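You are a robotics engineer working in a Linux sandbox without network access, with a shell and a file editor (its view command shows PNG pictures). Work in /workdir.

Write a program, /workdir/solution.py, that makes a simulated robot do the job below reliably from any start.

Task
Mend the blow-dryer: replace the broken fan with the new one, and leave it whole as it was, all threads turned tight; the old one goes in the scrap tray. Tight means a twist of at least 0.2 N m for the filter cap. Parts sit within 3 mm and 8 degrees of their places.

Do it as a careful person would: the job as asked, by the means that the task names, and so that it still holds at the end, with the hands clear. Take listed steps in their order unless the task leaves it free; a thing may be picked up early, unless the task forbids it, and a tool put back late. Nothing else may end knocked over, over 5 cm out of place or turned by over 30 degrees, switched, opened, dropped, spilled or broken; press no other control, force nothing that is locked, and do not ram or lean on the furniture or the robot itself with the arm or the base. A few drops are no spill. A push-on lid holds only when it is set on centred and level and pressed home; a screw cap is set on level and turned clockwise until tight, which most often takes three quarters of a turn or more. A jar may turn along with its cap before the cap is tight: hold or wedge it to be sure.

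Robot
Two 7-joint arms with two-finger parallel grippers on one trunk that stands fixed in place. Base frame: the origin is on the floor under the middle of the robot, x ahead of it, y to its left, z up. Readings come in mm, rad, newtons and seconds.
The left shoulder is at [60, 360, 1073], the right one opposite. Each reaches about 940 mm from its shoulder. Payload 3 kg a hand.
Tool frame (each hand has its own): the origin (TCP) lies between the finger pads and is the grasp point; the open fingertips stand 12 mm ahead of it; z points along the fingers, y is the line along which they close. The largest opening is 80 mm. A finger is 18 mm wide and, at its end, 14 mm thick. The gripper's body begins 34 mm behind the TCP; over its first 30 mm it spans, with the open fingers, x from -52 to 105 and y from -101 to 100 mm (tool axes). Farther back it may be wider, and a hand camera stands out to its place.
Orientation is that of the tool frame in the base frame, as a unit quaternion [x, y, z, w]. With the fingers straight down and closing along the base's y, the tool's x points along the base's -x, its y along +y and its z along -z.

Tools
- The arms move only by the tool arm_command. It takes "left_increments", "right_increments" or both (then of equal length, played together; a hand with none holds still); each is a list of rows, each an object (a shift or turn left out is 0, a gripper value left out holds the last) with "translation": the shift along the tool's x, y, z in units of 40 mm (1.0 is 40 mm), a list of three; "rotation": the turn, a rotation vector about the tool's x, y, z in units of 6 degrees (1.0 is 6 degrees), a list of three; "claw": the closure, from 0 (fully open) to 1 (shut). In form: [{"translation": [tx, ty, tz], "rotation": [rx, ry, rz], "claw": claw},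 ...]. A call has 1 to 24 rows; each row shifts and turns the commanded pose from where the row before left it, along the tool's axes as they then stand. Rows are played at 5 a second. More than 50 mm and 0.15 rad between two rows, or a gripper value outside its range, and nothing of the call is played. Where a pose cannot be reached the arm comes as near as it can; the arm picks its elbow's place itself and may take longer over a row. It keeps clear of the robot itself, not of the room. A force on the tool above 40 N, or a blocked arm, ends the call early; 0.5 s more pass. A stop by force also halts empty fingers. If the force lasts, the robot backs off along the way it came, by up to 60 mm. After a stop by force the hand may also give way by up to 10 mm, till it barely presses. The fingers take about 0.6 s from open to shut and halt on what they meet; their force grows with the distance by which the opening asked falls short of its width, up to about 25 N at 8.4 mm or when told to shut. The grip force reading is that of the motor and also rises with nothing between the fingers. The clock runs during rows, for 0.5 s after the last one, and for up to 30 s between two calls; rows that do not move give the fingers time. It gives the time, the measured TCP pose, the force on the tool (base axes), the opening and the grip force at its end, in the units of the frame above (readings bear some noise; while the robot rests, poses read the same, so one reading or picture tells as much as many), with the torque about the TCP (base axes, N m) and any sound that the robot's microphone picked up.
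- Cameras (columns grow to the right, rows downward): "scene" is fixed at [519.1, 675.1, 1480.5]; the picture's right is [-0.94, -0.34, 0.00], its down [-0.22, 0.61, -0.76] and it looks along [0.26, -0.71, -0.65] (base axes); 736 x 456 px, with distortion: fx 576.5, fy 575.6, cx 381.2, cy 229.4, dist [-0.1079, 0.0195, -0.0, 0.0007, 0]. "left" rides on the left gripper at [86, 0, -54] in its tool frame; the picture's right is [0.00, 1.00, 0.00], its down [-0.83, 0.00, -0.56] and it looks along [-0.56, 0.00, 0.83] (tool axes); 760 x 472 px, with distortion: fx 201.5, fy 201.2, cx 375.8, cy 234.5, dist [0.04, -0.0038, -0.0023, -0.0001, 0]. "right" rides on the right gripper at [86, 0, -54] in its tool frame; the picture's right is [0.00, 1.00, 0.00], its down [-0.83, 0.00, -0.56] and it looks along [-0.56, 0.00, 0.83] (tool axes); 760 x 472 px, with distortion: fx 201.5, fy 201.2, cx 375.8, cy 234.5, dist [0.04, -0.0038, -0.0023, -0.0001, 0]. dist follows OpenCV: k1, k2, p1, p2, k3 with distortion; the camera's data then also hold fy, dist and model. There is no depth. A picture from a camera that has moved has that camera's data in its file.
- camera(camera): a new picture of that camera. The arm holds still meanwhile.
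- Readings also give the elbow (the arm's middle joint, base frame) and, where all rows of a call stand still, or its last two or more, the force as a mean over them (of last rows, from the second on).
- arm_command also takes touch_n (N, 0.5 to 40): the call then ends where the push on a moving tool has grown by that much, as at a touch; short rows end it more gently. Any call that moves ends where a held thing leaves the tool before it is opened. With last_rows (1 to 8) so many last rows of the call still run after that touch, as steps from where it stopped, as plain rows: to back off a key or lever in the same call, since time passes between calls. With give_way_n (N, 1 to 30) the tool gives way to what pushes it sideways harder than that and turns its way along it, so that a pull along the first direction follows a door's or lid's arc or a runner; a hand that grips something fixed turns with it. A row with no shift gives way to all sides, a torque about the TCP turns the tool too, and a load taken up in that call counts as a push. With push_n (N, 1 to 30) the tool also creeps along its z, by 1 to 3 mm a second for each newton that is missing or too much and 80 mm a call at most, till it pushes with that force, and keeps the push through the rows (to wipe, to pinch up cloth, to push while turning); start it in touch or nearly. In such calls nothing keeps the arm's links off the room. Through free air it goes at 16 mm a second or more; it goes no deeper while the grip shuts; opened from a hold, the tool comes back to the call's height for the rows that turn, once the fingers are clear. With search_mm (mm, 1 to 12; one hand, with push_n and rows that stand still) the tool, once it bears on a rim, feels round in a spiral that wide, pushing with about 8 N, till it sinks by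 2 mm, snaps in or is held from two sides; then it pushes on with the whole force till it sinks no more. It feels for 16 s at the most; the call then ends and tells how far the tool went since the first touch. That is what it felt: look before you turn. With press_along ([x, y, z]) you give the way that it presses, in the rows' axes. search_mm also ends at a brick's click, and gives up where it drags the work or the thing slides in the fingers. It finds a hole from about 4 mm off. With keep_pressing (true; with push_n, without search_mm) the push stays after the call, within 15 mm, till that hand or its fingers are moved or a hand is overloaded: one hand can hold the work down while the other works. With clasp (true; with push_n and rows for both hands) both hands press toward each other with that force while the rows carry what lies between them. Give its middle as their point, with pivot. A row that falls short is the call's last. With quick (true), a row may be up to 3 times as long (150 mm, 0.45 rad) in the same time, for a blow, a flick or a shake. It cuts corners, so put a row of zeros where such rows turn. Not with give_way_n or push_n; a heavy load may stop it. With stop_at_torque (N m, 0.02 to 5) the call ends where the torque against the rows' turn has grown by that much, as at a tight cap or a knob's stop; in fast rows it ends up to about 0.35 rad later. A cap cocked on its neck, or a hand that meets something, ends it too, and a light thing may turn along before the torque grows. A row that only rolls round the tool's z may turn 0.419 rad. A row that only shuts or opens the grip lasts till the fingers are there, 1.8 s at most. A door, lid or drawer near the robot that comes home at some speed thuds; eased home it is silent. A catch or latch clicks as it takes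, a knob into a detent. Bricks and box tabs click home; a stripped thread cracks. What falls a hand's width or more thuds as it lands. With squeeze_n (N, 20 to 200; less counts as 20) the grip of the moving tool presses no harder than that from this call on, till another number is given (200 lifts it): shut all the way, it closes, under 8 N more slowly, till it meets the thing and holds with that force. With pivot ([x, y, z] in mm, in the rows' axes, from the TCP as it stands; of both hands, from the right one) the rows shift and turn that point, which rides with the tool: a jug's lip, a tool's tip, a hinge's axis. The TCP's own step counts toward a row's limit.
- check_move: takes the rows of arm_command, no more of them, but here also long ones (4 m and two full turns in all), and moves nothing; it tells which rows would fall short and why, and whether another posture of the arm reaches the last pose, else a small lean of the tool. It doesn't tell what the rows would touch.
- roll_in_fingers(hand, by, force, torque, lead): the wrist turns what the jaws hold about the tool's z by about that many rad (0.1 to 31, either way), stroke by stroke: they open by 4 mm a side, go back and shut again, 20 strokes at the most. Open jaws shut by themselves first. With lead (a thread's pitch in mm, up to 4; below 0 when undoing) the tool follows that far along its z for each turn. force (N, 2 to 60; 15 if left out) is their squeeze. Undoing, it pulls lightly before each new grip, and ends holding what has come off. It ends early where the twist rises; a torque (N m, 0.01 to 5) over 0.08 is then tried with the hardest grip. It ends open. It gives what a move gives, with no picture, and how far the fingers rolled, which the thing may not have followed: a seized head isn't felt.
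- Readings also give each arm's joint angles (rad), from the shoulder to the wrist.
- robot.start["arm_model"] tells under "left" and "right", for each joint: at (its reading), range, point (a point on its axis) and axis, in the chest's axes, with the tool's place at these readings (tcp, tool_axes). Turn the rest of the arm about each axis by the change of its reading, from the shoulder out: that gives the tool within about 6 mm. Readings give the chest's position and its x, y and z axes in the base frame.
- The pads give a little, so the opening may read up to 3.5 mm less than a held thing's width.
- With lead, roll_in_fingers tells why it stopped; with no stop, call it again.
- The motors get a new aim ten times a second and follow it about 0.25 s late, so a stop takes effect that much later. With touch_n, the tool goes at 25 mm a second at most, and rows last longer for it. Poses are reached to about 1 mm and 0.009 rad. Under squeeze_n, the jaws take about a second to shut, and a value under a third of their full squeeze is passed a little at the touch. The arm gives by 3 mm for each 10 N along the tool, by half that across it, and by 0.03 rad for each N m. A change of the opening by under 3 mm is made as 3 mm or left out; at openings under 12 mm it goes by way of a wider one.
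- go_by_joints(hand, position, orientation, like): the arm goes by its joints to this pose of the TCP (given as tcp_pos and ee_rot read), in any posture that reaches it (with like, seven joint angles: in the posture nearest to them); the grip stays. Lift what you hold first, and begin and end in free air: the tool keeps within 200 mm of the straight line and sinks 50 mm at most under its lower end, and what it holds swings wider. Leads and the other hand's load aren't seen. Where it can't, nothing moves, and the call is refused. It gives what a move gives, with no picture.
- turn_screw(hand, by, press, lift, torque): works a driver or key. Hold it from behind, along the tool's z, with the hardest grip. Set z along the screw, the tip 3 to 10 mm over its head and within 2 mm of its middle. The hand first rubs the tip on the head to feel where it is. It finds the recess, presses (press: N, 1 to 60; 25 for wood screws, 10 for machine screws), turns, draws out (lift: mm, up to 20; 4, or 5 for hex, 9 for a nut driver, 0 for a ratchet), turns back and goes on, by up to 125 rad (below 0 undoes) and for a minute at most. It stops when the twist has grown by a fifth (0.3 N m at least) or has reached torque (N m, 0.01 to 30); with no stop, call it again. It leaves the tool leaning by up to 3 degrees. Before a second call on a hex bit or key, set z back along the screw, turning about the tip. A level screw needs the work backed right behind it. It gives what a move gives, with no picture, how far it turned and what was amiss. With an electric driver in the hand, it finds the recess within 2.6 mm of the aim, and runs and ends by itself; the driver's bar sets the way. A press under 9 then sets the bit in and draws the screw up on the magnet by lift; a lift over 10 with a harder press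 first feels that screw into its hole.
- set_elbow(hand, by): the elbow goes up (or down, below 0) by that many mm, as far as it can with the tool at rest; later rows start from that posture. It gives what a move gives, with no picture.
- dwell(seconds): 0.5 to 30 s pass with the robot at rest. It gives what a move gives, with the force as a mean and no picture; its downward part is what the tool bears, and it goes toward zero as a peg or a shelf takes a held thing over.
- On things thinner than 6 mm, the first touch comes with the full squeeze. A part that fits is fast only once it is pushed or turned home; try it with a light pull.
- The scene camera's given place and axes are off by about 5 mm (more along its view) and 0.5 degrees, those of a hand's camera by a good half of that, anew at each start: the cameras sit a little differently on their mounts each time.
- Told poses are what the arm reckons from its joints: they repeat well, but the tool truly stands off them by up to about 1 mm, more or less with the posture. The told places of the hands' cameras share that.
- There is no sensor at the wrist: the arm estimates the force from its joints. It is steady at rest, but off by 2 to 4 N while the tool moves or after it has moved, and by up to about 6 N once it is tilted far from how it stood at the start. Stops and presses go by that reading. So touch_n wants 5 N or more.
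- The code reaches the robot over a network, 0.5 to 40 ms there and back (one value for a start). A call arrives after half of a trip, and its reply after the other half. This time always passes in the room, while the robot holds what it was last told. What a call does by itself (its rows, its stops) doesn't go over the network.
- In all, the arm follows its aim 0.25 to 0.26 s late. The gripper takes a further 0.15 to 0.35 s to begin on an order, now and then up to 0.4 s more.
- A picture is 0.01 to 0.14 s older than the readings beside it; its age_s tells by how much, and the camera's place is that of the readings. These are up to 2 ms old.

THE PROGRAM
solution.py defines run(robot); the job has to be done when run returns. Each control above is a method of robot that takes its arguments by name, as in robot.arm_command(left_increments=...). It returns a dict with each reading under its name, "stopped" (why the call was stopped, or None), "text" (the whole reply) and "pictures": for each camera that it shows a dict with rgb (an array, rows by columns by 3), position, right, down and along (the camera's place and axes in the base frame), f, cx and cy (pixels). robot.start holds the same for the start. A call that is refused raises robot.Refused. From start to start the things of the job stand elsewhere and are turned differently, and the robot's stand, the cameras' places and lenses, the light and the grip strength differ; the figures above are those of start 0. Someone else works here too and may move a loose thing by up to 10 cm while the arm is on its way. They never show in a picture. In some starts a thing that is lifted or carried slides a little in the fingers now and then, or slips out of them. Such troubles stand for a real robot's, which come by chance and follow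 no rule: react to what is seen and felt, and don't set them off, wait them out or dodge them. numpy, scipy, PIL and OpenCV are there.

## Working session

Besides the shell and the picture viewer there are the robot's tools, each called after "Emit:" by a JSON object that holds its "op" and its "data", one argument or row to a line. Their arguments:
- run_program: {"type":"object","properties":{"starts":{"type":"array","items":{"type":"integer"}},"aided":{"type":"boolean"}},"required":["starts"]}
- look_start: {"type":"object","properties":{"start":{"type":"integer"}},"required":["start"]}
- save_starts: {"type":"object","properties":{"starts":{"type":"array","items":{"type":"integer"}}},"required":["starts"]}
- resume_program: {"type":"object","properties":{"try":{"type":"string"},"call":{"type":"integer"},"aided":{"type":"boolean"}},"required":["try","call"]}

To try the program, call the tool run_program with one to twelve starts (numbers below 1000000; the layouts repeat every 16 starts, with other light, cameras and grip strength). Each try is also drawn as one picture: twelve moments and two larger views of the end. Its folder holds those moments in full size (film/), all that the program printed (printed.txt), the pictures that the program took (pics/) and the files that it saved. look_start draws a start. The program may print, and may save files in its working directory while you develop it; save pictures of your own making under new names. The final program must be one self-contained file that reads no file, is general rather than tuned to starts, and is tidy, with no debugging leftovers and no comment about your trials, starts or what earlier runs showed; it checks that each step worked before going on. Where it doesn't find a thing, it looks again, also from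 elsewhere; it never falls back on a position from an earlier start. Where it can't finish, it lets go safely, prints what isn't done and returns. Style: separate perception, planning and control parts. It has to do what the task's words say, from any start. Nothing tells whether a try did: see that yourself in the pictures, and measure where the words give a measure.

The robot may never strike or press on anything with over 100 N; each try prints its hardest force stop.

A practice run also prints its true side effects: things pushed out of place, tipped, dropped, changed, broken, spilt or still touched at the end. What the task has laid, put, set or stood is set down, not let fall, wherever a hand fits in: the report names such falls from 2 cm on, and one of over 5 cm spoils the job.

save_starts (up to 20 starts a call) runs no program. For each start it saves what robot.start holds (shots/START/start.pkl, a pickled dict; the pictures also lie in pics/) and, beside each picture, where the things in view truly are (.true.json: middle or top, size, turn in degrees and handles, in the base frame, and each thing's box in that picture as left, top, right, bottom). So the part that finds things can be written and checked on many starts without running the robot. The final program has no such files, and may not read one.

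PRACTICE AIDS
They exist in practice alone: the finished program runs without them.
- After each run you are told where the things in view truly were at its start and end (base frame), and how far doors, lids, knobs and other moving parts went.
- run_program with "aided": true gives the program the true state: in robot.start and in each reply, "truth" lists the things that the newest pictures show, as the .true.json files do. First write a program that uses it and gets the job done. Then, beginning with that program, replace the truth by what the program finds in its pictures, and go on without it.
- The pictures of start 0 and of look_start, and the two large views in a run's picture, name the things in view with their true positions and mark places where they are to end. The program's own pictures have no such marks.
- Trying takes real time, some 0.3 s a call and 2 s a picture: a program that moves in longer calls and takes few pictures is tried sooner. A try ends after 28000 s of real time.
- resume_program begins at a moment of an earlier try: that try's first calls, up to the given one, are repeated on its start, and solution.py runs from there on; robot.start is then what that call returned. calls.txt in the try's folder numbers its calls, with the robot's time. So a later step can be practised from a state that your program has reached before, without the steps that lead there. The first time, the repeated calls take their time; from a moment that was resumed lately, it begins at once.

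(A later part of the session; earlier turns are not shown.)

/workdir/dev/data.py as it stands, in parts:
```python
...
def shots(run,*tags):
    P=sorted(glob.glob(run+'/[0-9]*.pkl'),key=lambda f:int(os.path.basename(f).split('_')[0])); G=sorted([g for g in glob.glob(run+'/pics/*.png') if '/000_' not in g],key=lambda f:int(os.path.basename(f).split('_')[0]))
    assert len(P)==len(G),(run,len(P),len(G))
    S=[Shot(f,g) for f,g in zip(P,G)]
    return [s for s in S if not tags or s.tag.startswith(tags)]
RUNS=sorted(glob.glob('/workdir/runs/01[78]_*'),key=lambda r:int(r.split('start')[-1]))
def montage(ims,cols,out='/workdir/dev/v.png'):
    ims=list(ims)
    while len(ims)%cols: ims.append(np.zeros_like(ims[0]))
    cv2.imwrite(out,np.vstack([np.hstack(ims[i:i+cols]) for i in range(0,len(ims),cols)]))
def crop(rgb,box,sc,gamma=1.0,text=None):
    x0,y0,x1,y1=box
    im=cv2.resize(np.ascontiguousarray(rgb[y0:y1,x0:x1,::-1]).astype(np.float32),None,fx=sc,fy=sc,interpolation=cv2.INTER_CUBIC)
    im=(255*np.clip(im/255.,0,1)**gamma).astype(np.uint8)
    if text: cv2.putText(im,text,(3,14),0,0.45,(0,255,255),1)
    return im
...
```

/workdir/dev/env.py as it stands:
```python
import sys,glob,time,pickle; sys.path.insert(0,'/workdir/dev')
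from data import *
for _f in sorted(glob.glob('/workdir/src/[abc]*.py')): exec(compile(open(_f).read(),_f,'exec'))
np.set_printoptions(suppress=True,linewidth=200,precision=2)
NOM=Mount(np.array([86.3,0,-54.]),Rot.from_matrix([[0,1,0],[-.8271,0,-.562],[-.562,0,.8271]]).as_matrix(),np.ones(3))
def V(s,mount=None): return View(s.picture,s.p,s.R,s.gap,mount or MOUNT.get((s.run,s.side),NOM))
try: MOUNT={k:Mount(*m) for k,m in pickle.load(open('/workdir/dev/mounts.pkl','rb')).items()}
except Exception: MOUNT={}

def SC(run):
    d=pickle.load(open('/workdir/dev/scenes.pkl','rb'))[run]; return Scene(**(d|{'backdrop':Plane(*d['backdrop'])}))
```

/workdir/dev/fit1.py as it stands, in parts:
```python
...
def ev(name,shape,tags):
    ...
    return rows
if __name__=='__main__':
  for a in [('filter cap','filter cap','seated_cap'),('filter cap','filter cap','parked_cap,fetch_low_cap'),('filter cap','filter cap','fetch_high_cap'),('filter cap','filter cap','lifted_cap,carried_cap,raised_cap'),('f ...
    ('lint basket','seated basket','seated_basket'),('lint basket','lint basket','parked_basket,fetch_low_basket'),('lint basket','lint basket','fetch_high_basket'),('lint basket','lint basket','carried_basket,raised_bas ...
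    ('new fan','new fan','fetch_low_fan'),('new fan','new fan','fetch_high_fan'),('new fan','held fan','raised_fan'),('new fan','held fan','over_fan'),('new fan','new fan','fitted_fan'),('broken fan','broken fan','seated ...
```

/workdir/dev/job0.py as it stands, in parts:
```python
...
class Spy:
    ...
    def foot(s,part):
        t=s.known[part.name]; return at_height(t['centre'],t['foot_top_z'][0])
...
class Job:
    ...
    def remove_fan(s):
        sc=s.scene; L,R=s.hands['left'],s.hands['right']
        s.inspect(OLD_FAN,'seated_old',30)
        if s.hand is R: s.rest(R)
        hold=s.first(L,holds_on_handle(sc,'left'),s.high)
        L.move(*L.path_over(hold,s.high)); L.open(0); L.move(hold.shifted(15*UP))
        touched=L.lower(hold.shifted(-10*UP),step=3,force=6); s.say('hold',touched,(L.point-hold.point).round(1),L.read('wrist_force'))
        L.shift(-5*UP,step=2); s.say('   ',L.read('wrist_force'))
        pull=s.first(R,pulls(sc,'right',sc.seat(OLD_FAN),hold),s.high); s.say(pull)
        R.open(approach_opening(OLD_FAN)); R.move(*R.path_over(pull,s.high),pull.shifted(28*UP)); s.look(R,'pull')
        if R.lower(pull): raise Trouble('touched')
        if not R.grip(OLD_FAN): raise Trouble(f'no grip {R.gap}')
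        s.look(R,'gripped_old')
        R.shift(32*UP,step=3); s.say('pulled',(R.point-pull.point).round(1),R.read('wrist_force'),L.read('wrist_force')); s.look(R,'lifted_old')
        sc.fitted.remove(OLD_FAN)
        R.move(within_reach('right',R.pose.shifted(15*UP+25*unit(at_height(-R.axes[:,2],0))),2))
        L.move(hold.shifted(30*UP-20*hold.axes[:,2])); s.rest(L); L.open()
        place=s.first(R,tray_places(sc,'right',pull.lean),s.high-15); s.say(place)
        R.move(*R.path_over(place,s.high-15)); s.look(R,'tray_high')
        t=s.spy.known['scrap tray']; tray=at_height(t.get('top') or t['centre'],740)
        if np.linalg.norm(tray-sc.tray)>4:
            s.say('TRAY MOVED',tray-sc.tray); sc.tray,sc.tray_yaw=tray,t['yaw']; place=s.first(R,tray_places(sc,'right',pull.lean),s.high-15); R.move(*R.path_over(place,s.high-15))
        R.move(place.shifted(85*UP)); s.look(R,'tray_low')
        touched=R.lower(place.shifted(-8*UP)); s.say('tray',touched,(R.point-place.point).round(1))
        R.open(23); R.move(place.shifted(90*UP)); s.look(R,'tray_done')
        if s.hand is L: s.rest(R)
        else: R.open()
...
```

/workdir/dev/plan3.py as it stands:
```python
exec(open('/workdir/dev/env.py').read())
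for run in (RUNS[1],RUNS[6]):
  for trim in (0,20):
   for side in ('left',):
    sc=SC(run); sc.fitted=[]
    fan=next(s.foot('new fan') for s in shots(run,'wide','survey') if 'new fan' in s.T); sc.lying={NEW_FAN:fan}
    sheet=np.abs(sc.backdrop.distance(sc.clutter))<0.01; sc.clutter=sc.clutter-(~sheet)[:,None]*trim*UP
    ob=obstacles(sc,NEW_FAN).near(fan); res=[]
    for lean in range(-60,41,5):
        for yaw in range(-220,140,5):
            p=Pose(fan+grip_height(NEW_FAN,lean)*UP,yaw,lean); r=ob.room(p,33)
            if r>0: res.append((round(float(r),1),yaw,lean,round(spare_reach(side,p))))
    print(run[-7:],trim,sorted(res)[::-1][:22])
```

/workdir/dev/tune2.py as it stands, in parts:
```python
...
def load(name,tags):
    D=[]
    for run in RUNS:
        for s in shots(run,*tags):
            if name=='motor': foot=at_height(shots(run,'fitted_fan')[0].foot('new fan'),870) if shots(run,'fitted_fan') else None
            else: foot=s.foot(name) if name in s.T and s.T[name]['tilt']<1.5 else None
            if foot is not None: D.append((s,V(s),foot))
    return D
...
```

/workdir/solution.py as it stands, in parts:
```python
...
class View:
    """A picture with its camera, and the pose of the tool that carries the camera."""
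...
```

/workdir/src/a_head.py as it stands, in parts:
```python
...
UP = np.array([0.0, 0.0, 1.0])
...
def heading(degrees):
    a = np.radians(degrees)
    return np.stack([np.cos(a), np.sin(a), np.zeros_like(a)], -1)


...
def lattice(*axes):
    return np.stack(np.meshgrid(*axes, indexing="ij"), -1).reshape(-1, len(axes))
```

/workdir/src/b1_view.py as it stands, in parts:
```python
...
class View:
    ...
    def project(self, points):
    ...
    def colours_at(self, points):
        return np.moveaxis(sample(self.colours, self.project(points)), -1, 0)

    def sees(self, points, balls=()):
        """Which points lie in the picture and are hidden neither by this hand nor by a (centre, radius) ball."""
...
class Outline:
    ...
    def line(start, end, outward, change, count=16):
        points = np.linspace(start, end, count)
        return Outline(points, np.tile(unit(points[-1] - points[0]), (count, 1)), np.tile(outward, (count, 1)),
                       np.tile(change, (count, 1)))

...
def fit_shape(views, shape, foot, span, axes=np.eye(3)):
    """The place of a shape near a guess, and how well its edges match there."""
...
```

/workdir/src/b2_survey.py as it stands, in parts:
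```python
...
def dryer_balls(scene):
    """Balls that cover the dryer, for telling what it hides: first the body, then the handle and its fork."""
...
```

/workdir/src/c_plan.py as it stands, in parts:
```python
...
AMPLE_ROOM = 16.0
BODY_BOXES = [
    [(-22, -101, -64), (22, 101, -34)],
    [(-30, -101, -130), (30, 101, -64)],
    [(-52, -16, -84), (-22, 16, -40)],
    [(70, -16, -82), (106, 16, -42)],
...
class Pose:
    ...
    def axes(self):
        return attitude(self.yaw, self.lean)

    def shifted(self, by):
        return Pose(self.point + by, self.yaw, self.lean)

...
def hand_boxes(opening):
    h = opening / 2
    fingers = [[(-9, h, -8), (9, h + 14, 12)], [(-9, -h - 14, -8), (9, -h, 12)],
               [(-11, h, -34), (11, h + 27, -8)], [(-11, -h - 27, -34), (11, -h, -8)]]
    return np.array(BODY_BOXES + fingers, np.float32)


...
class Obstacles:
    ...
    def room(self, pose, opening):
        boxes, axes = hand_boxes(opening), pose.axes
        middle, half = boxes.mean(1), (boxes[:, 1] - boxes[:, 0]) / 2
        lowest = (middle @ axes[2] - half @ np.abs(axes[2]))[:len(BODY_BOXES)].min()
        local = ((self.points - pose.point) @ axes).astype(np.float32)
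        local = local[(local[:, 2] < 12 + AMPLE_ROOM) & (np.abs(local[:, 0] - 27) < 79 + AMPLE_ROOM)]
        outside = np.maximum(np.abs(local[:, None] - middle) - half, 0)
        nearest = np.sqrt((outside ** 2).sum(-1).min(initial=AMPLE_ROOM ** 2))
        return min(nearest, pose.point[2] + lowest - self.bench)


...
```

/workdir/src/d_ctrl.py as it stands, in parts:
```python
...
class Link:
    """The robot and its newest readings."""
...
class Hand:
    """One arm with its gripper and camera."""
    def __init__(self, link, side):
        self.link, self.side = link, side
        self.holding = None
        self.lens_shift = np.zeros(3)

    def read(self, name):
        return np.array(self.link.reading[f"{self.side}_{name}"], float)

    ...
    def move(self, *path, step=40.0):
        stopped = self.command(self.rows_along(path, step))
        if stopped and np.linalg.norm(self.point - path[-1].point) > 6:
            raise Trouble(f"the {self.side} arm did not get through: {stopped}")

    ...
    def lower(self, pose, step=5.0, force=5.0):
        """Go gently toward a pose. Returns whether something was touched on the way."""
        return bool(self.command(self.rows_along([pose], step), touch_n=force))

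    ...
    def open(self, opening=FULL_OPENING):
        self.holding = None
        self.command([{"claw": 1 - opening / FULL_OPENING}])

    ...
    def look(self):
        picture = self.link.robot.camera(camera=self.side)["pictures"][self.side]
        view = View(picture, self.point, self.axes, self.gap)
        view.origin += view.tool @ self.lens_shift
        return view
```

View /workdir/dev/v.png

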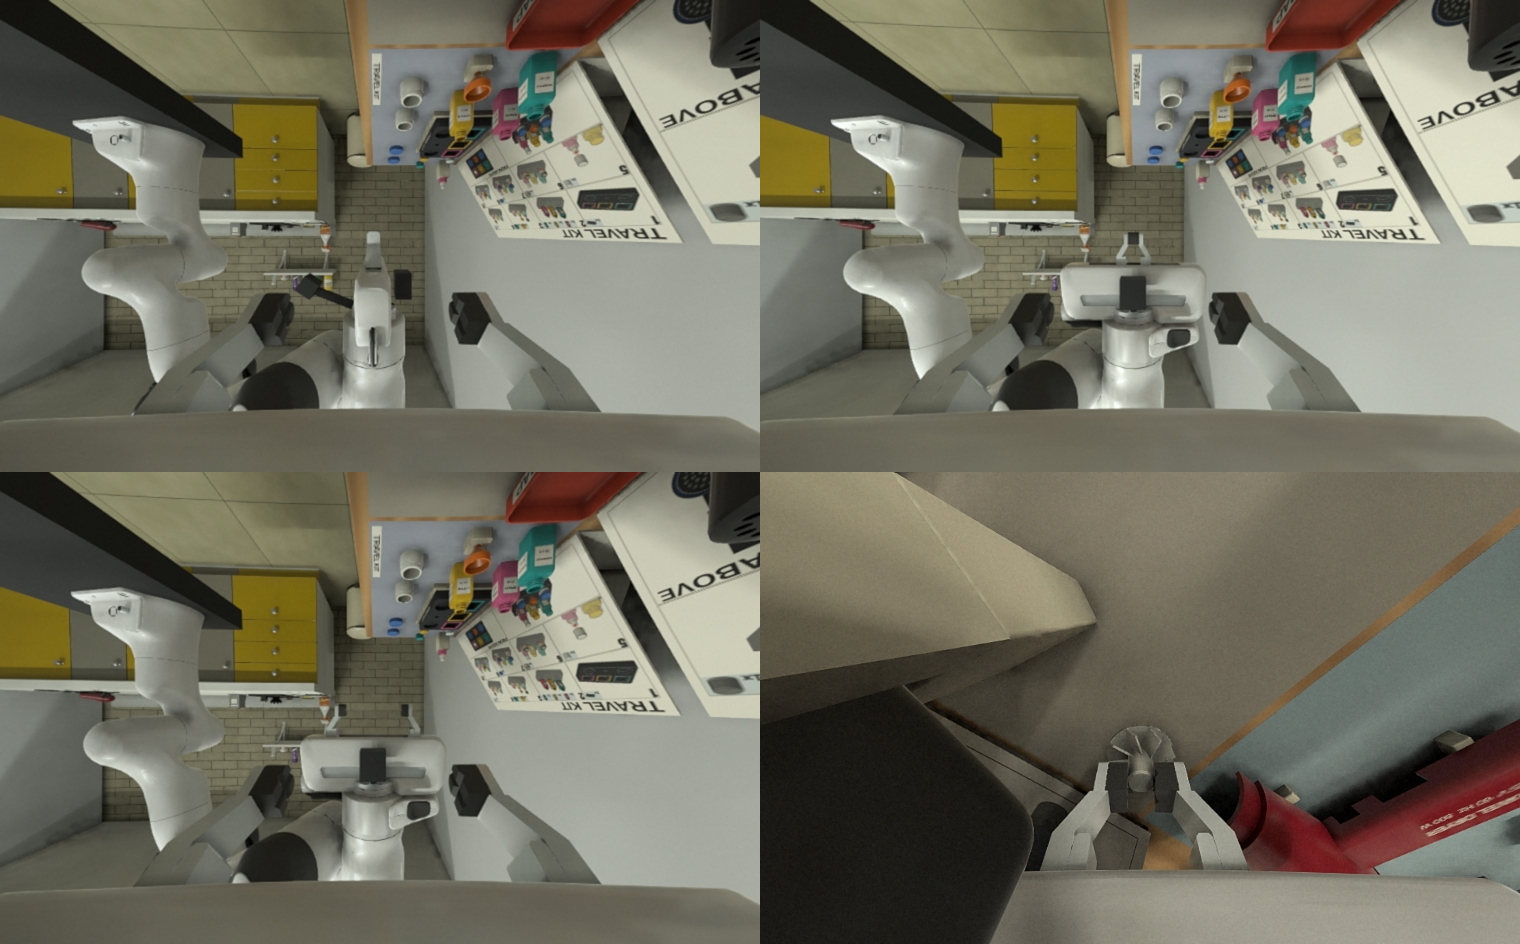

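```bash
cd /workdir && python3 - <<'EOF'
s=open('src/d_ctrl.py').read()
s=s.replace("self.lens_shift = np.zeros(3)","self.mount = None")
a=s.index("        view = View(picture, self.point")
s=s[:a]+"        return View(picture, self.point, self.axes, self.gap, self.mount)\n"
open('src/d_ctrl.py','w').write(s)
EOF
cat > dev/exp_leaf.py <<'EOF'
def run(robot):
    link=Link(robot); L=Hand(link,'left'); c=np.array([728,62,740.])
    L.move(Pose(np.array([600,250,1050.]))); L.open(0)
    for y in (170,60+0):
        p=Pose(c+(190,y,230),0,30); L.move(p)
        t=L.lower(p.shifted(-95*UP),step=4,force=6); tip=L.point+L.axes@(-9,0,12); tip2=L.point+L.axes@(9,0,12)
        print(y,t,(tip-c).round(1),(tip2-c).round(1),L.read('wrist_force'),'model x at tip',104+0.56*(tip[2]-740))
        L.move(p)
EOF
cat src/a_head.py src/b*.py src/c_plan.py src/d_ctrl.py dev/exp_leaf.py > solution.py
```

```text
(no output)
```

Emit:
{"op": "run_program", "data": {
  "starts": [2],
  "aided": true
}}

```text
start 2: the program ran to its end; ended at 16 s after 8 calls; force stops 0; side effects: none; picture: runs/019_start2/film.png
truly, at the start (base frame, mm): new fan middle [791.0, 228.0, 752.0], turned -83.0 degrees; filter cap middle [728.0, 62.0, 884.0], turned -25.0 degrees; scrap tray top [758.0, -68.0, 744.0], turned -90.0 degrees; cord inlet middle [596.0, 305.0, 750.0], turned -90.0 degrees; little funnel middle [703.0, -166.0, 762.0], turned -90.0 degrees; little pot middle [613.0, -206.0, 753.0], turned -90.0 degrees; capacitor middle [588.0, 385.0, 750.0], turned -90.0 degrees; square lotion bottle middle [708.0, -233.0, 779.0], turned -82.0 degrees; blow-dryer body middle [750.0, 108.0, 813.0], turned -25.0 degrees; little pot middle [613.0, -286.0, 753.0], turned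 -90.0 degrees; square shampoo bottle middle [788.0, -166.0, 779.0], turned -82.0 degrees; switch block middle [596.0, 457.0, 750.0], turned -90.0 degrees; scrap tray middle [758.0, -68.0, 753.0], turned -90.0 degrees; top shell middle [730.0, 348.0, 763.0], turned -90.0 degrees; square spray bottle middle [788.0, -233.0, 779.0], turned -82.0 degrees; cold shot button middle [666.0, 457.0, 750.0], turned -90.0 degrees
truly, at the end (base frame, mm): new fan middle [791.0, 228.0, 752.0], turned -83.0 degrees; filter cap middle [728.0, 62.0, 884.0], turned -25.0 degrees; scrap tray top [758.0, -68.0, 744.0], turned -90.0 degrees; dryer repair leaflet middle [934.0, 64.0, 873.0], turned -91.0 degrees; blow-dryer body middle [750.0, 108.0, 813.0], turned -25.0 degrees; scrap tray middle [758.0, -68.0, 753.0], turned -90.0 degrees; top shell middle [730.0, 348.0, 763.0], turned -90.0 degrees; square shampoo bottle middle [788.0, -166.0, 779.0], turned -82.0 degrees; little funnel middle [703.0, -166.0, 762.0], turned -90.0 degrees; little pot middle [613.0, -206.0, 753.0], turned -90.0 degrees; square lotion bottle middle [708.0, -233.0, 779.0], turned -82.0 degrees; little pot middle [613.0, -286.0, 753.0], turned -90.0 degrees; square spray bottle middle [788.0, -233.0, 779.0], turned -82.0 degrees; cord inlet middle [596.0, 305.0, 750.0], turned -90.0 degrees; travel dryer leaflet middle [935.0, 545.0, 873.0], turned -90.0 degrees
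170 True [203.2 170.2 168.3] [187.6 170.2 159.3] [-1.2  1.4  0.2] model x at tip 198.25472299192796
60 True [205.   59.5 169.7] [189.4  59.5 160.7] [-1.5  1.2  0.1] model x at tip 199.03871297702443
```

```bash
cd /workdir && python3 -W ignore - <<'EOF'
exec(open('/workdir/dev/env.py').read())
last=None
for s in shots(RUNS[1]):
    for k in ('dryer repair leaflet','blow-dryer body','top shell'):
        if k in s.T and (s.tag.endswith('fan') or s.tag in('wide','shaft')): print(s.name[11:],k,s.T[k]['centre'],s.T[k]['yaw'],s.T[k]['size'],s.T[k]['tilt'])
s=shots(RUNS[1],'picked_fan')[0]; print(s.p,s.R)
for r in RUNS:
    c=shots(r,'seated_cap')[0].foot('filter cap'); t=[s.T['dryer repair leaflet'] for s in shots(r) if 'dryer repair leaflet' in s.T]
    if t: print(r[-7:],np.array(t[0]['centre'])-c,t[0]['yaw'],t[0]['size'],(SC(r).backdrop.point-c)[0].round(1))
EOF
sed -n '100,112p' runs/018_start2/calls.txt | cut -c1-220
```

```text
003_wide blow-dryer body [750.0, 108.0, 813.0] -25.0 [68.0, 170.0, 146.0] 0
003_wide top shell [730.0, 348.0, 763.0] -90.0 [148.0, 166.0, 30.0] 0
004_wide blow-dryer body [750.0, 108.0, 813.0] -25.0 [68.0, 170.0, 146.0] 0
004_wide top shell [730.0, 348.0, 763.0] -90.0 [148.0, 166.0, 30.0] 0
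095_shaft dryer repair leaflet [930.0, 64.0, 873.0] -90.0 [420.0, 193.0, 265.0] 0
095_shaft blow-dryer body [750.0, 108.0, 813.0] -25.0 [68.0, 170.0, 146.0] 0
095_shaft top shell [730.0, 348.0, 763.0] -90.0 [148.0, 166.0, 30.0] 0
097_shaft dryer repair leaflet [930.0, 64.0, 873.0] -90.0 [420.0, 193.0, 265.0] 0
097_shaft blow-dryer body [750.0, 108.0, 813.0] -25.0 [68.0, 170.0, 146.0] 0
097_shaft top shell [730.0, 348.0, 763.0] -90.0 [148.0, 166.0, 30.0] 0
100_fetch_high_fan dryer repair leaflet [930.0, 64.0, 873.0] -90.0 [420.0, 193.0, 265.0] 0
100_fetch_high_fan blow-dryer body [750.0, 108.0, 813.0] -25.0 [68.0, 170.0, 146.0] 0
100_fetch_high_fan top shell [730.0, 348.0, 763.0] -90.0 [148.0, 166.0, 30.0] 0
102_fetch_low_fan dryer repair leaflet [930.0, 64.0, 873.0] -90.0 [420.0, 193.0, 265.0] 0
102_fetch_low_fan blow-dryer body [750.0, 108.0, 813.0] -25.0 [68.0, 170.0, 146.0] 0
102_fetch_low_fan top shell [730.0, 348.0, 763.0] -90.0 [148.0, 166.0, 30.0] 0
111_picked_fan dryer repair leaflet [931.0, 64.0, 873.0] -90.0 [420.0, 193.0, 265.0] 0
111_picked_fan blow-dryer body [750.0, 108.0, 813.0] -25.0 [68.0, 170.0, 146.0] 0
111_picked_fan top shell [730.0, 348.0, 763.0] -90.0 [148.0, 166.0, 30.0] 0
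113_raised_fan dryer repair leaflet [931.0, 64.0, 873.0] -90.0 [420.0, 193.0, 265.0] 0
113_raised_fan blow-dryer body [750.0, 108.0, 813.0] -25.0 [68.0, 170.0, 146.0] 0
113_raised_fan top shell [730.0, 348.0, 763.0] -90.0 [148.0, 166.0, 30.0] 0
115_over_fan dryer repair leaflet [931.0, 64.0, 873.0] -90.0 [420.0, 193.0, 265.0] 0
115_over_fan blow-dryer body [750.0, 108.0, 813.0] -25.0 [68.0, 170.0, 146.0] 0
115_over_fan top shell [730.0, 348.0, 763.0] -90.0 [148.0, 166.0, 30.0] 0
121_inserted_fan dryer repair leaflet [931.0, 64.0, 873.0] -90.0 [420.0, 193.0, 265.0] 0
121_inserted_fan blow-dryer body [750.0, 108.0, 813.0] -25.0 [68.0, 170.0, 146.0] 0
121_inserted_fan top shell [730.0, 348.0, 763.0] -90.0 [148.0, 166.0, 30.0] 0
131_fitted_fan dryer repair leaflet [931.0, 64.0, 873.0] -90.0 [420.0, 193.0, 265.0] 0
131_fitted_fan blow-dryer body [750.0, 108.0, 813.0] -25.0 [68.0, 170.0, 146.0] 0
131_fitted_fan top shell [730.0, 348.0, 763.0] -90.0 [148.0, 166.0, 30.0] 0
[791.2 228.2 767.7] [[-0.76 -0.64 -0.13]
 [-0.63  0.77 -0.12]
 [ 0.17 -0.01 -0.99]]
_start1 [212.   5.  15.] -89.0 [420.0, 193.0, 265.0] 111.1
_start2 [202.   2.  15.] -90.0 [420.0, 193.0, 265.0] 104.1
_start3 [211.  13.  15.] -90.0 [420.0, 193.0, 265.0] 109.9
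_start4 [211.   3.  15.] -91.0 [420.0, 193.0, 265.0] 113.0
_start5 [207.   0.  15.] -90.0 [420.0, 193.0, 265.0] 104.7
_start6 [206.  17.  15.] -89.0 [420.0, 193.0, 265.0] 110.0
_start7 [207.   0.  15.] -90.0 [420.0, 193.0, 265.0] 108.5
_start8 [216.  28.  15.] -91.0 [420.0, 193.0, 265.0] 117.9
_start9 [207.   0.  15.] -90.0 [420.0, 193.0, 265.0] 107.3
start10 [214.   9.  15.] -91.0 [420.0, 193.0, 265.0] 112.9
start11 [207.   0.  15.] -90.0 [420.0, 193.0, 265.0] 104.9
start12 [207.   0.  15.] -90.0 [420.0, 193.0, 265.0] 107.9
start13 [208.   4.  15.] -91.0 [420.0, 193.0, 265.0] 108.1
100 175.3 s camera
101 176.7 s arm_command
102 176.7 s camera
103 177.8 s arm_command
104 178.8 s arm_command
105 179.4 s arm_command
106 180.2 s arm_command
107 180.9 s arm_command
108 181.6 s arm_command
109 183.1 s arm_command
110 184.2 s arm_command
111 184.2 s camera
112 185.3 s arm_command
```

```bash
cd /workdir && python3 -W ignore - <<'EOF'
exec(open('/workdir/dev/env.py').read())
import json
ims=[]
for f,k in (('side',5),('front',7),('front2',9)):
    d=pickle.load(open(f'runs/010_start0/{f}.pkl','rb')); pic=d['pic']
    v=View(pic,np.array(d['p'],float),np.array(d['R']),80)
    pose=Pose(np.array([600,-100,1000.]),0 if f=='side' else 90)
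    c=v.project(pose.point+70*UP).astype(int); box=(c[0]-100,c[1]-75,c[0]+100,c[1]+75); sc=4
    im=crop(pic['rgb'],box,sc,0.9)
    for b in hand_boxes(80 if f=='front2' else 0)[:6]:
        C=lattice(*b.T)
        P=v.project(pose.point+C@pose.axes.T); P=((P-box[:2]+0.5)*sc).astype(int)
        for i in range(8):
            for j in range(i):
                if (C[i]!=C[j]).sum()==1: cv2.line(im,tuple(map(int,P[i])),tuple(map(int,P[j])),(0,200,0),1)
    ims.append(im)
montage(ims[:2],2)
EOF
```

```text
(no output)
```

View /workdir/dev/v.png

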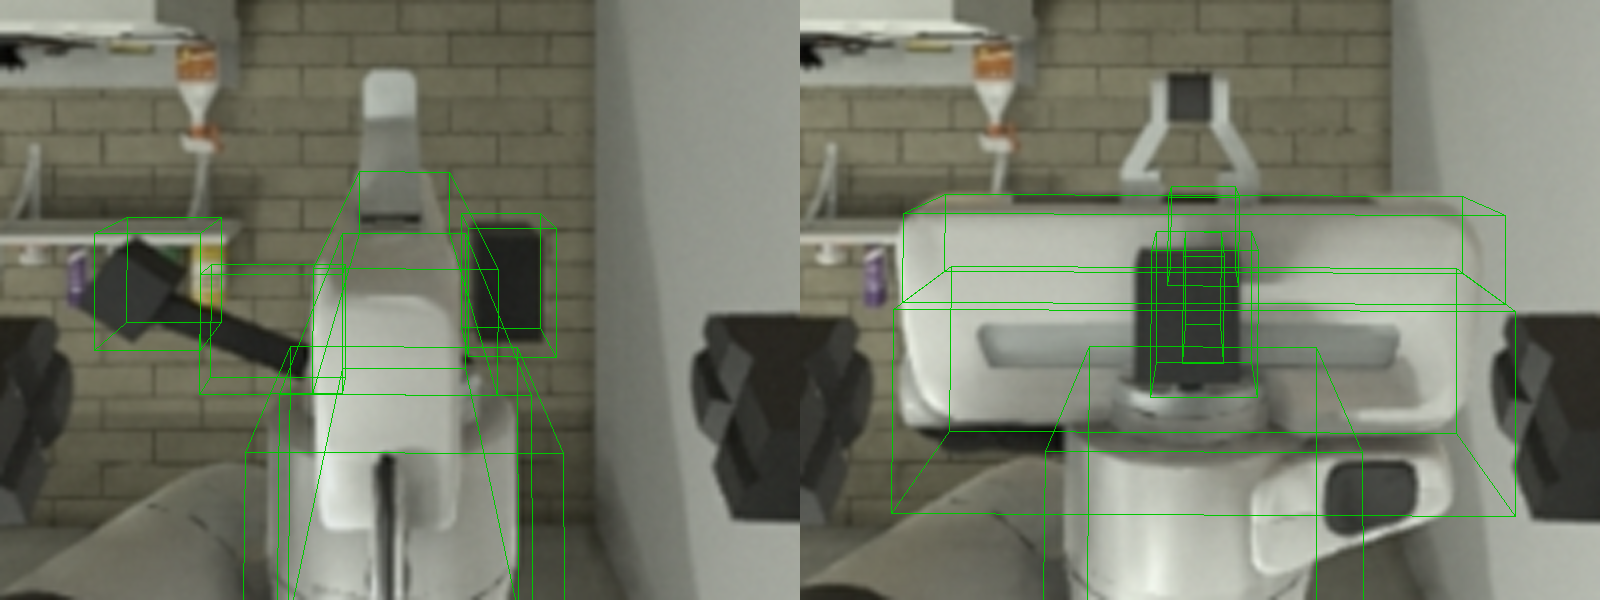

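```bash
cd /workdir && python3 - <<'EOF'
s=open('src/c_plan.py').read()
s=s.replace('''BODY_BOXES = [
    [(-22, -101, -64), (22, 101, -34)],
    [(-30, -101, -130), (30, 101, -64)],
''','''BODY_ROUNDING = 10.0
BODY_BOXES = [
    [(-18, -101, -112), (18, 101, -34)],
    [(-28, -65, -112), (28, 65, -38)],
''')
s=s.replace('''        outside = np.maximum(np.abs(local[:, None] - middle) - half, 0)
        nearest = np.sqrt((outside ** 2).sum(-1).min(initial=AMPLE_ROOM ** 2))
''','''        rounding = BODY_ROUNDING * (np.arange(len(boxes), dtype=np.float32) < 2)
        outside = np.maximum(np.abs(local[:, None] - middle) - half + rounding[:, None], 0)
        nearest = (np.sqrt((outside ** 2).sum(-1)) - rounding).min(initial=AMPLE_ROOM)
''')
open('src/c_plan.py','w').write(s)
s=open('dev/plan3.py').read().replace("if r>0","if r>-3 and r!=0").replace("(0,20)","(0,15,30)").replace("[:22]","[:12]").replace("range(-60,41,5)","range(-35,31,5)").replace("-220,140","-200,75")
open('dev/plan3.py','w').write(s)
EOF
python3 -W ignore dev/plan3.py
```

```text
_start2 0 [(-0.4, -55, 15, 88), (-0.5, 20, -30, -41), (-0.5, -160, 30, -41), (-0.7, 5, -35, -71), (-0.8, 10, -30, -49), (-0.8, -170, 30, -49), (-0.9, 15, -25, -27), (-0.9, -165, 25, -27), (-1.1, -50, 10, 81), (-1.2, -35, 25, 117), (-1.4, -60, 25, 100), (-1.5, 20, -35, -58)]
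_start2 15 [(1.1, 25, -20, -4), (1.1, 25, -25, -20), (0.5, 20, -25, -24), (-0.3, -30, 30, 127), (-0.4, 45, 0, 57), (-0.4, -55, 15, 88), (-0.4, -135, 0, 57), (-0.6, -60, 30, 105), (-0.7, 5, -35, -71), (-0.8, 10, -30, -49), (-0.8, -170, 30, -49), (-0.9, 15, -25, -27)]
_start2 30 [(3.3, 25, -20, -4), (3.1, 30, -15, 15), (2.6, 35, -10, 32), (2.3, 30, -20, 0), (1.6, 40, -5, 46), (1.1, 25, -25, -20), (0.8, 35, -15, 18), (0.5, 20, -25, -24), (-0.3, -30, 30, 127), (-0.4, 45, 0, 57), (-0.4, -55, 15, 88), (-0.4, -135, 0, 57)]
_start7 0 [(6.8, -180, -35, 174), (5.3, -75, 0, 98), (4.5, 0, 30, 169), (4.5, -180, -30, 169), (3.7, -85, -10, 85), (3.5, -80, -5, 91), (3.2, -90, -10, 88), (2.5, -175, -35, 173), (2.4, -70, 0, 98), (2.3, -65, 0, 98), (1.7, -75, -5, 89), (1.3, 0, 25, 161)]
_start7 15 [(10.3, -90, -5, 93), (7.9, -70, 10, 115), (7.4, -80, 0, 98), (7.2, -75, 5, 106), (7.1, -95, -5, 95), (7.0, -85, -5, 92), (6.2, -70, 5, 107), (5.7, -85, 0, 98), (5.7, -90, 0, 98), (5.7, -95, 0, 98), (5.7, -100, 0, 98), (5.7, -105, 0, 98)]
_start7 30 [(14.1, -95, 0, 98), (14.0, -90, 0, 98), (12.2, -90, 5, 102), (12.2, -95, 5, 100), (12.1, -85, 5, 103), (12.1, -100, 5, 99), (11.1, -105, 5, 97), (10.6, -100, 0, 98), (10.5, -85, 0, 98), (10.3, -90, -5, 93), (10.1, 70, -10, 93), (9.8, -80, 5, 104)]
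```

```bash
cd /workdir
cat > dev/cross.py <<'EOF'
exec(open('/workdir/dev/env.py').read())
H={'filter cap':118,'seated basket':124,'new fan':131,'motor':130}
for tag in ('seated_cap','seated_basket','seated_old','shaft'):
    for name,h in H.items():
        rows=[]
        for run in RUNS:
            S=shots(run,tag)
            if len(S)<2: continue
            g=SC(run).axis+h*UP; f,q=fit_shape([V(s) for s in S],SHAPES[name],g+4*UP,(8,8,10)); rows.append(q)
        print(tag,name,'q %.2f..%.2f'%(min(rows),max(rows)))
def top(v,foot,r,z):
    P=foot+z*UP+np.vstack([k*r*heading(np.arange(0,360,30)) for k in (0.3,0.65)]); c=v.colours_at(P); return np.r_[np.median(c,1),c[0].std()/c[0].mean()]
for name,tags,r,z in (('new fan',('survey','fetch_high_fan','fetch_low_fan','fitted_fan'),6.5,23),('broken fan',('seated_old','tray_done'),6.5,23),('lint basket',('fetch_high_basket','fetch_low_basket','seated_basket'),22,38),('filter cap',('fetch_high_cap','fetch_low_cap','seated_cap'),29,51)):
    for tag in tags:
        R=np.array([top(V(s),s.foot(name),r,z) for run in RUNS for s in shots(run,tag) if name in s.T and V(s).sees(s.foot(name)+z*UP,dryer_balls(SC(run)) if tag=='survey' else ())])
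        print(name,tag,len(R),R.min(0),np.median(R,0),R.max(0))
SHAPES['mat basket']=[("far",22.3,38,(-0.5,-2,0)),("near",22.0,37.5,(-0.5,-2,0))]
exec(open('/workdir/dev/fit1.py').read().split("if __name__=='__main__':\n  for")[0].split('\n',1)[1].replace('def ev','exec(open("/workdir/dev/tune2.py").read().split("if __name__")[0].split("\\n",1)[1])\ndef ev'))
for t in ('fetch_high_basket','fetch_low_basket,parked_basket'): ev('lint basket','mat basket',t)
ev('broken fan','broken fan','tray_done'); ev('motor','motor','lifted_old')
EOF
python3 -W ignore dev/cross.py; grep -h -A1 "tight\|twist" runs/018_start{2,4}/printed.txt | cut -c1-400 | head; grep -h "come off\|pop" runs/018_start2/printed.txt | cut -c1-400;  grep -h "left the tool" runs/018_start1[01]/printed.txt | cut -c1-300; grep -h " park \| insert \| tray \| hold " runs/018_start{2,5,6}/printed.txt
```

```text
seated_cap filter cap q 0.30..0.37
seated_cap seated basket q 0.12..0.14
seated_cap new fan q 0.05..0.09
seated_cap motor q 0.06..0.10
seated_basket filter cap q 0.12..0.16
seated_basket seated basket q 0.27..0.34
seated_basket new fan q 0.15..0.19
seated_basket motor q 0.14..0.25
seated_old filter cap q 0.12..0.17
seated_old seated basket q 0.09..0.13
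seated_old new fan q 0.24..0.38
seated_old motor q 0.09..0.16
shaft filter cap q 0.11..0.15
shaft seated basket q 0.09..0.11
shaft new fan q 0.12..0.18
shaft motor q 0.49..0.60
new fan survey 64 [ 1.07 -0.05 -0.01  0.01] [ 1.37 -0.01  0.    0.04] [1.68 0.02 0.02 0.18]
new fan fetch_high_fan 14 [ 1.21 -0.03 -0.    0.01] [1.55 0.   0.   0.03] [1.85 0.02 0.01 0.15]
new fan fetch_low_fan 13 [ 1.06 -0.04 -0.01  0.01] [ 1.52 -0.01  0.01  0.02] [2.01 0.02 0.01 0.17]
new fan fitted_fan 12 [ 1.21 -0.04 -0.    0.01] [ 1.38 -0.01  0.01  0.01] [1.69 0.02 0.01 0.04]
broken fan seated_old 24 [ 0.54 -0.55  0.09  0.05] [ 0.66 -0.52  0.11  0.08] [ 0.92 -0.47  0.13  0.1 ]
broken fan tray_done 12 [ 0.77 -0.54  0.1   0.05] [ 0.98 -0.52  0.11  0.06] [ 1.18 -0.5   0.11  0.08]
lint basket fetch_high_basket 12 [ 0.77  0.04 -0.02  0.01] [ 0.96  0.06 -0.01  0.02] [ 1.15  0.09 -0.01  0.07]
lint basket fetch_low_basket 12 [ 0.73  0.03 -0.02  0.03] [ 0.9   0.05 -0.01  0.05] [ 1.11  0.08 -0.01  0.1 ]
lint basket seated_basket 24 [ 0.68  0.03 -0.02  0.02] [ 0.78  0.05 -0.01  0.05] [ 1.05  0.08 -0.01  0.13]
filter cap fetch_high_cap 11 [ 0.22 -0.03 -0.02  0.12] [ 0.27  0.01 -0.01  0.16] [0.3  0.03 0.   0.21]
filter cap fetch_low_cap 11 [ 0.21 -0.03 -0.01  0.26] [ 0.26  0.   -0.    0.28] [0.29 0.03 0.   0.35]
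filter cap seated_cap 26 [ 0.19 -0.03 -0.01  0.19] [ 0.23 -0.01 -0.    0.29] [0.29 0.06 0.01 0.4 ]
mat basket    fetch_high_basket                 n=12 free [-0.11  0.01 -1.76  0.4 ] [1.28 0.58 2.63 0.03] qmin 0.34  fixed [-0.88 -0.01  0.39] [0.93 0.58]
mat basket    fetch_low_basket,parked_basket    n=24 free [-1.17  0.07  0.26  0.39] [0.49 0.42 0.81 0.04] qmin 0.32  fixed [-0.96  0.05  0.38] [0.79 0.41]
broken fan    tray_done                         n=12 free [ 3.71  0.01 -5.09  0.4 ] [0.89 0.5  0.7  0.03] qmin 0.34  fixed [ 0.94 -0.02  0.36] [0.98 0.54]
motor         lifted_old                        n=12 free [ 1.71  0.46 -0.72  0.57] [1.16 0.48 0.37 0.04] qmin 0.50  fixed [0.8  0.48 0.57] [1.04 0.49]
172    | ['fingers rolled: 12.427', 'strokes: 6', 'stopped: the twist at the wrist rose to the torque asked for']
172 tight Pose(point=array([727.4,  63.9, 896.6]), yaw=np.float64(-138.6708255041918), lean=np.float64(0.5641108768671326))
175 {'name': 'filter cap', 'centre': [729.0, 63.0, 884.0], 'size': [59.0, 59.0, 52.0], 'yaw': -26.0, 'tilt': 0, 'foot_top_z': [858.0, 910.0]}
29    | ['fingers rolled: -13.963', 'strokes: 5', 'stopped: it has come off its thread and is still held']
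77    | ['heard: pop']
28    | ['stopped in row 5 (right hand): the held thing left the tool; the commanded pose is now the measured one']
160    | ['stopped in row 3 (left hand): the held thing left the tool; the commanded pose is now the measured one']
35 park True [0.1 0.3 1. ]
56 park True [ 0.2 -0.3  0.1]
68 hold True [-0.2  0.4  0.8] [-1.8  0.3  0. ]
88 tray True [ 0.3  0.4 -0.7]
120 insert fan [0 0] True 2.3
150 insert basket [0 0] True -0.9
170 insert cap [0 0] True 6.0
34 park True [-0.1  0.4 -0.2]
54 park True [-0.2  0.7  0. ]
66 hold True [0.4 0.7 1.1] [-0.7 -2.5  1.2]
86 tray True [-0.1 -0.5 -0.3]
119 insert fan [0 0] True 1.1
152 insert basket [0 0] True -1.0
178 insert cap [0 0] True 6.0
32 park True [ 1.1 -0.4  0. ]
54 park True [ 0.9  0.2 -0.5]
66 hold True [ 0.1 -0.   1.1] [ 1.   1.5 -1.3]
86 tray True [-0.2  0.8 -1.2]
119 insert fan [0 0] True 0.8
152 insert basket [0 0] True 0.5
172 insert cap [0 0] True 6.4
```

```bash
cd /workdir; ls; ls src dev; wc -l src/*.py
```

```text
dev
pics
runs
shots
solution.py
src
start0
dev:
cal0.py
cal1.py
cal2.py
cal3.py
cal4.py
cam.py
col1.py
cross.py
data.py
env.py
exp_leaf.py
fit0.py
fit1.py
job0.py
kin.py
lib.py
mounts.pkl
or1.py
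ov0.png
ov1.png
ov1.py
ov2.png
ov2.py
ov3.png
overview.py
pf1.py
pf2.py
pf3.py
plan0.py
plan1.py
plan2.py
plan3.py
scenes.pkl
sv1.py
tune1.py
tune2.py
v.png
view.py
x1.py
x2.py
x3.py
x4.py

src:
a_head.py
b0_scene.py
b1_view.py
b2_survey.py
b3_parts.py
c_plan.py
d_ctrl.py
   69 src/a_head.py
   43 src/b0_scene.py
  241 src/b1_view.py
  173 src/b2_survey.py
   34 src/b3_parts.py
  200 src/c_plan.py
  136 src/d_ctrl.py
  896 total
```

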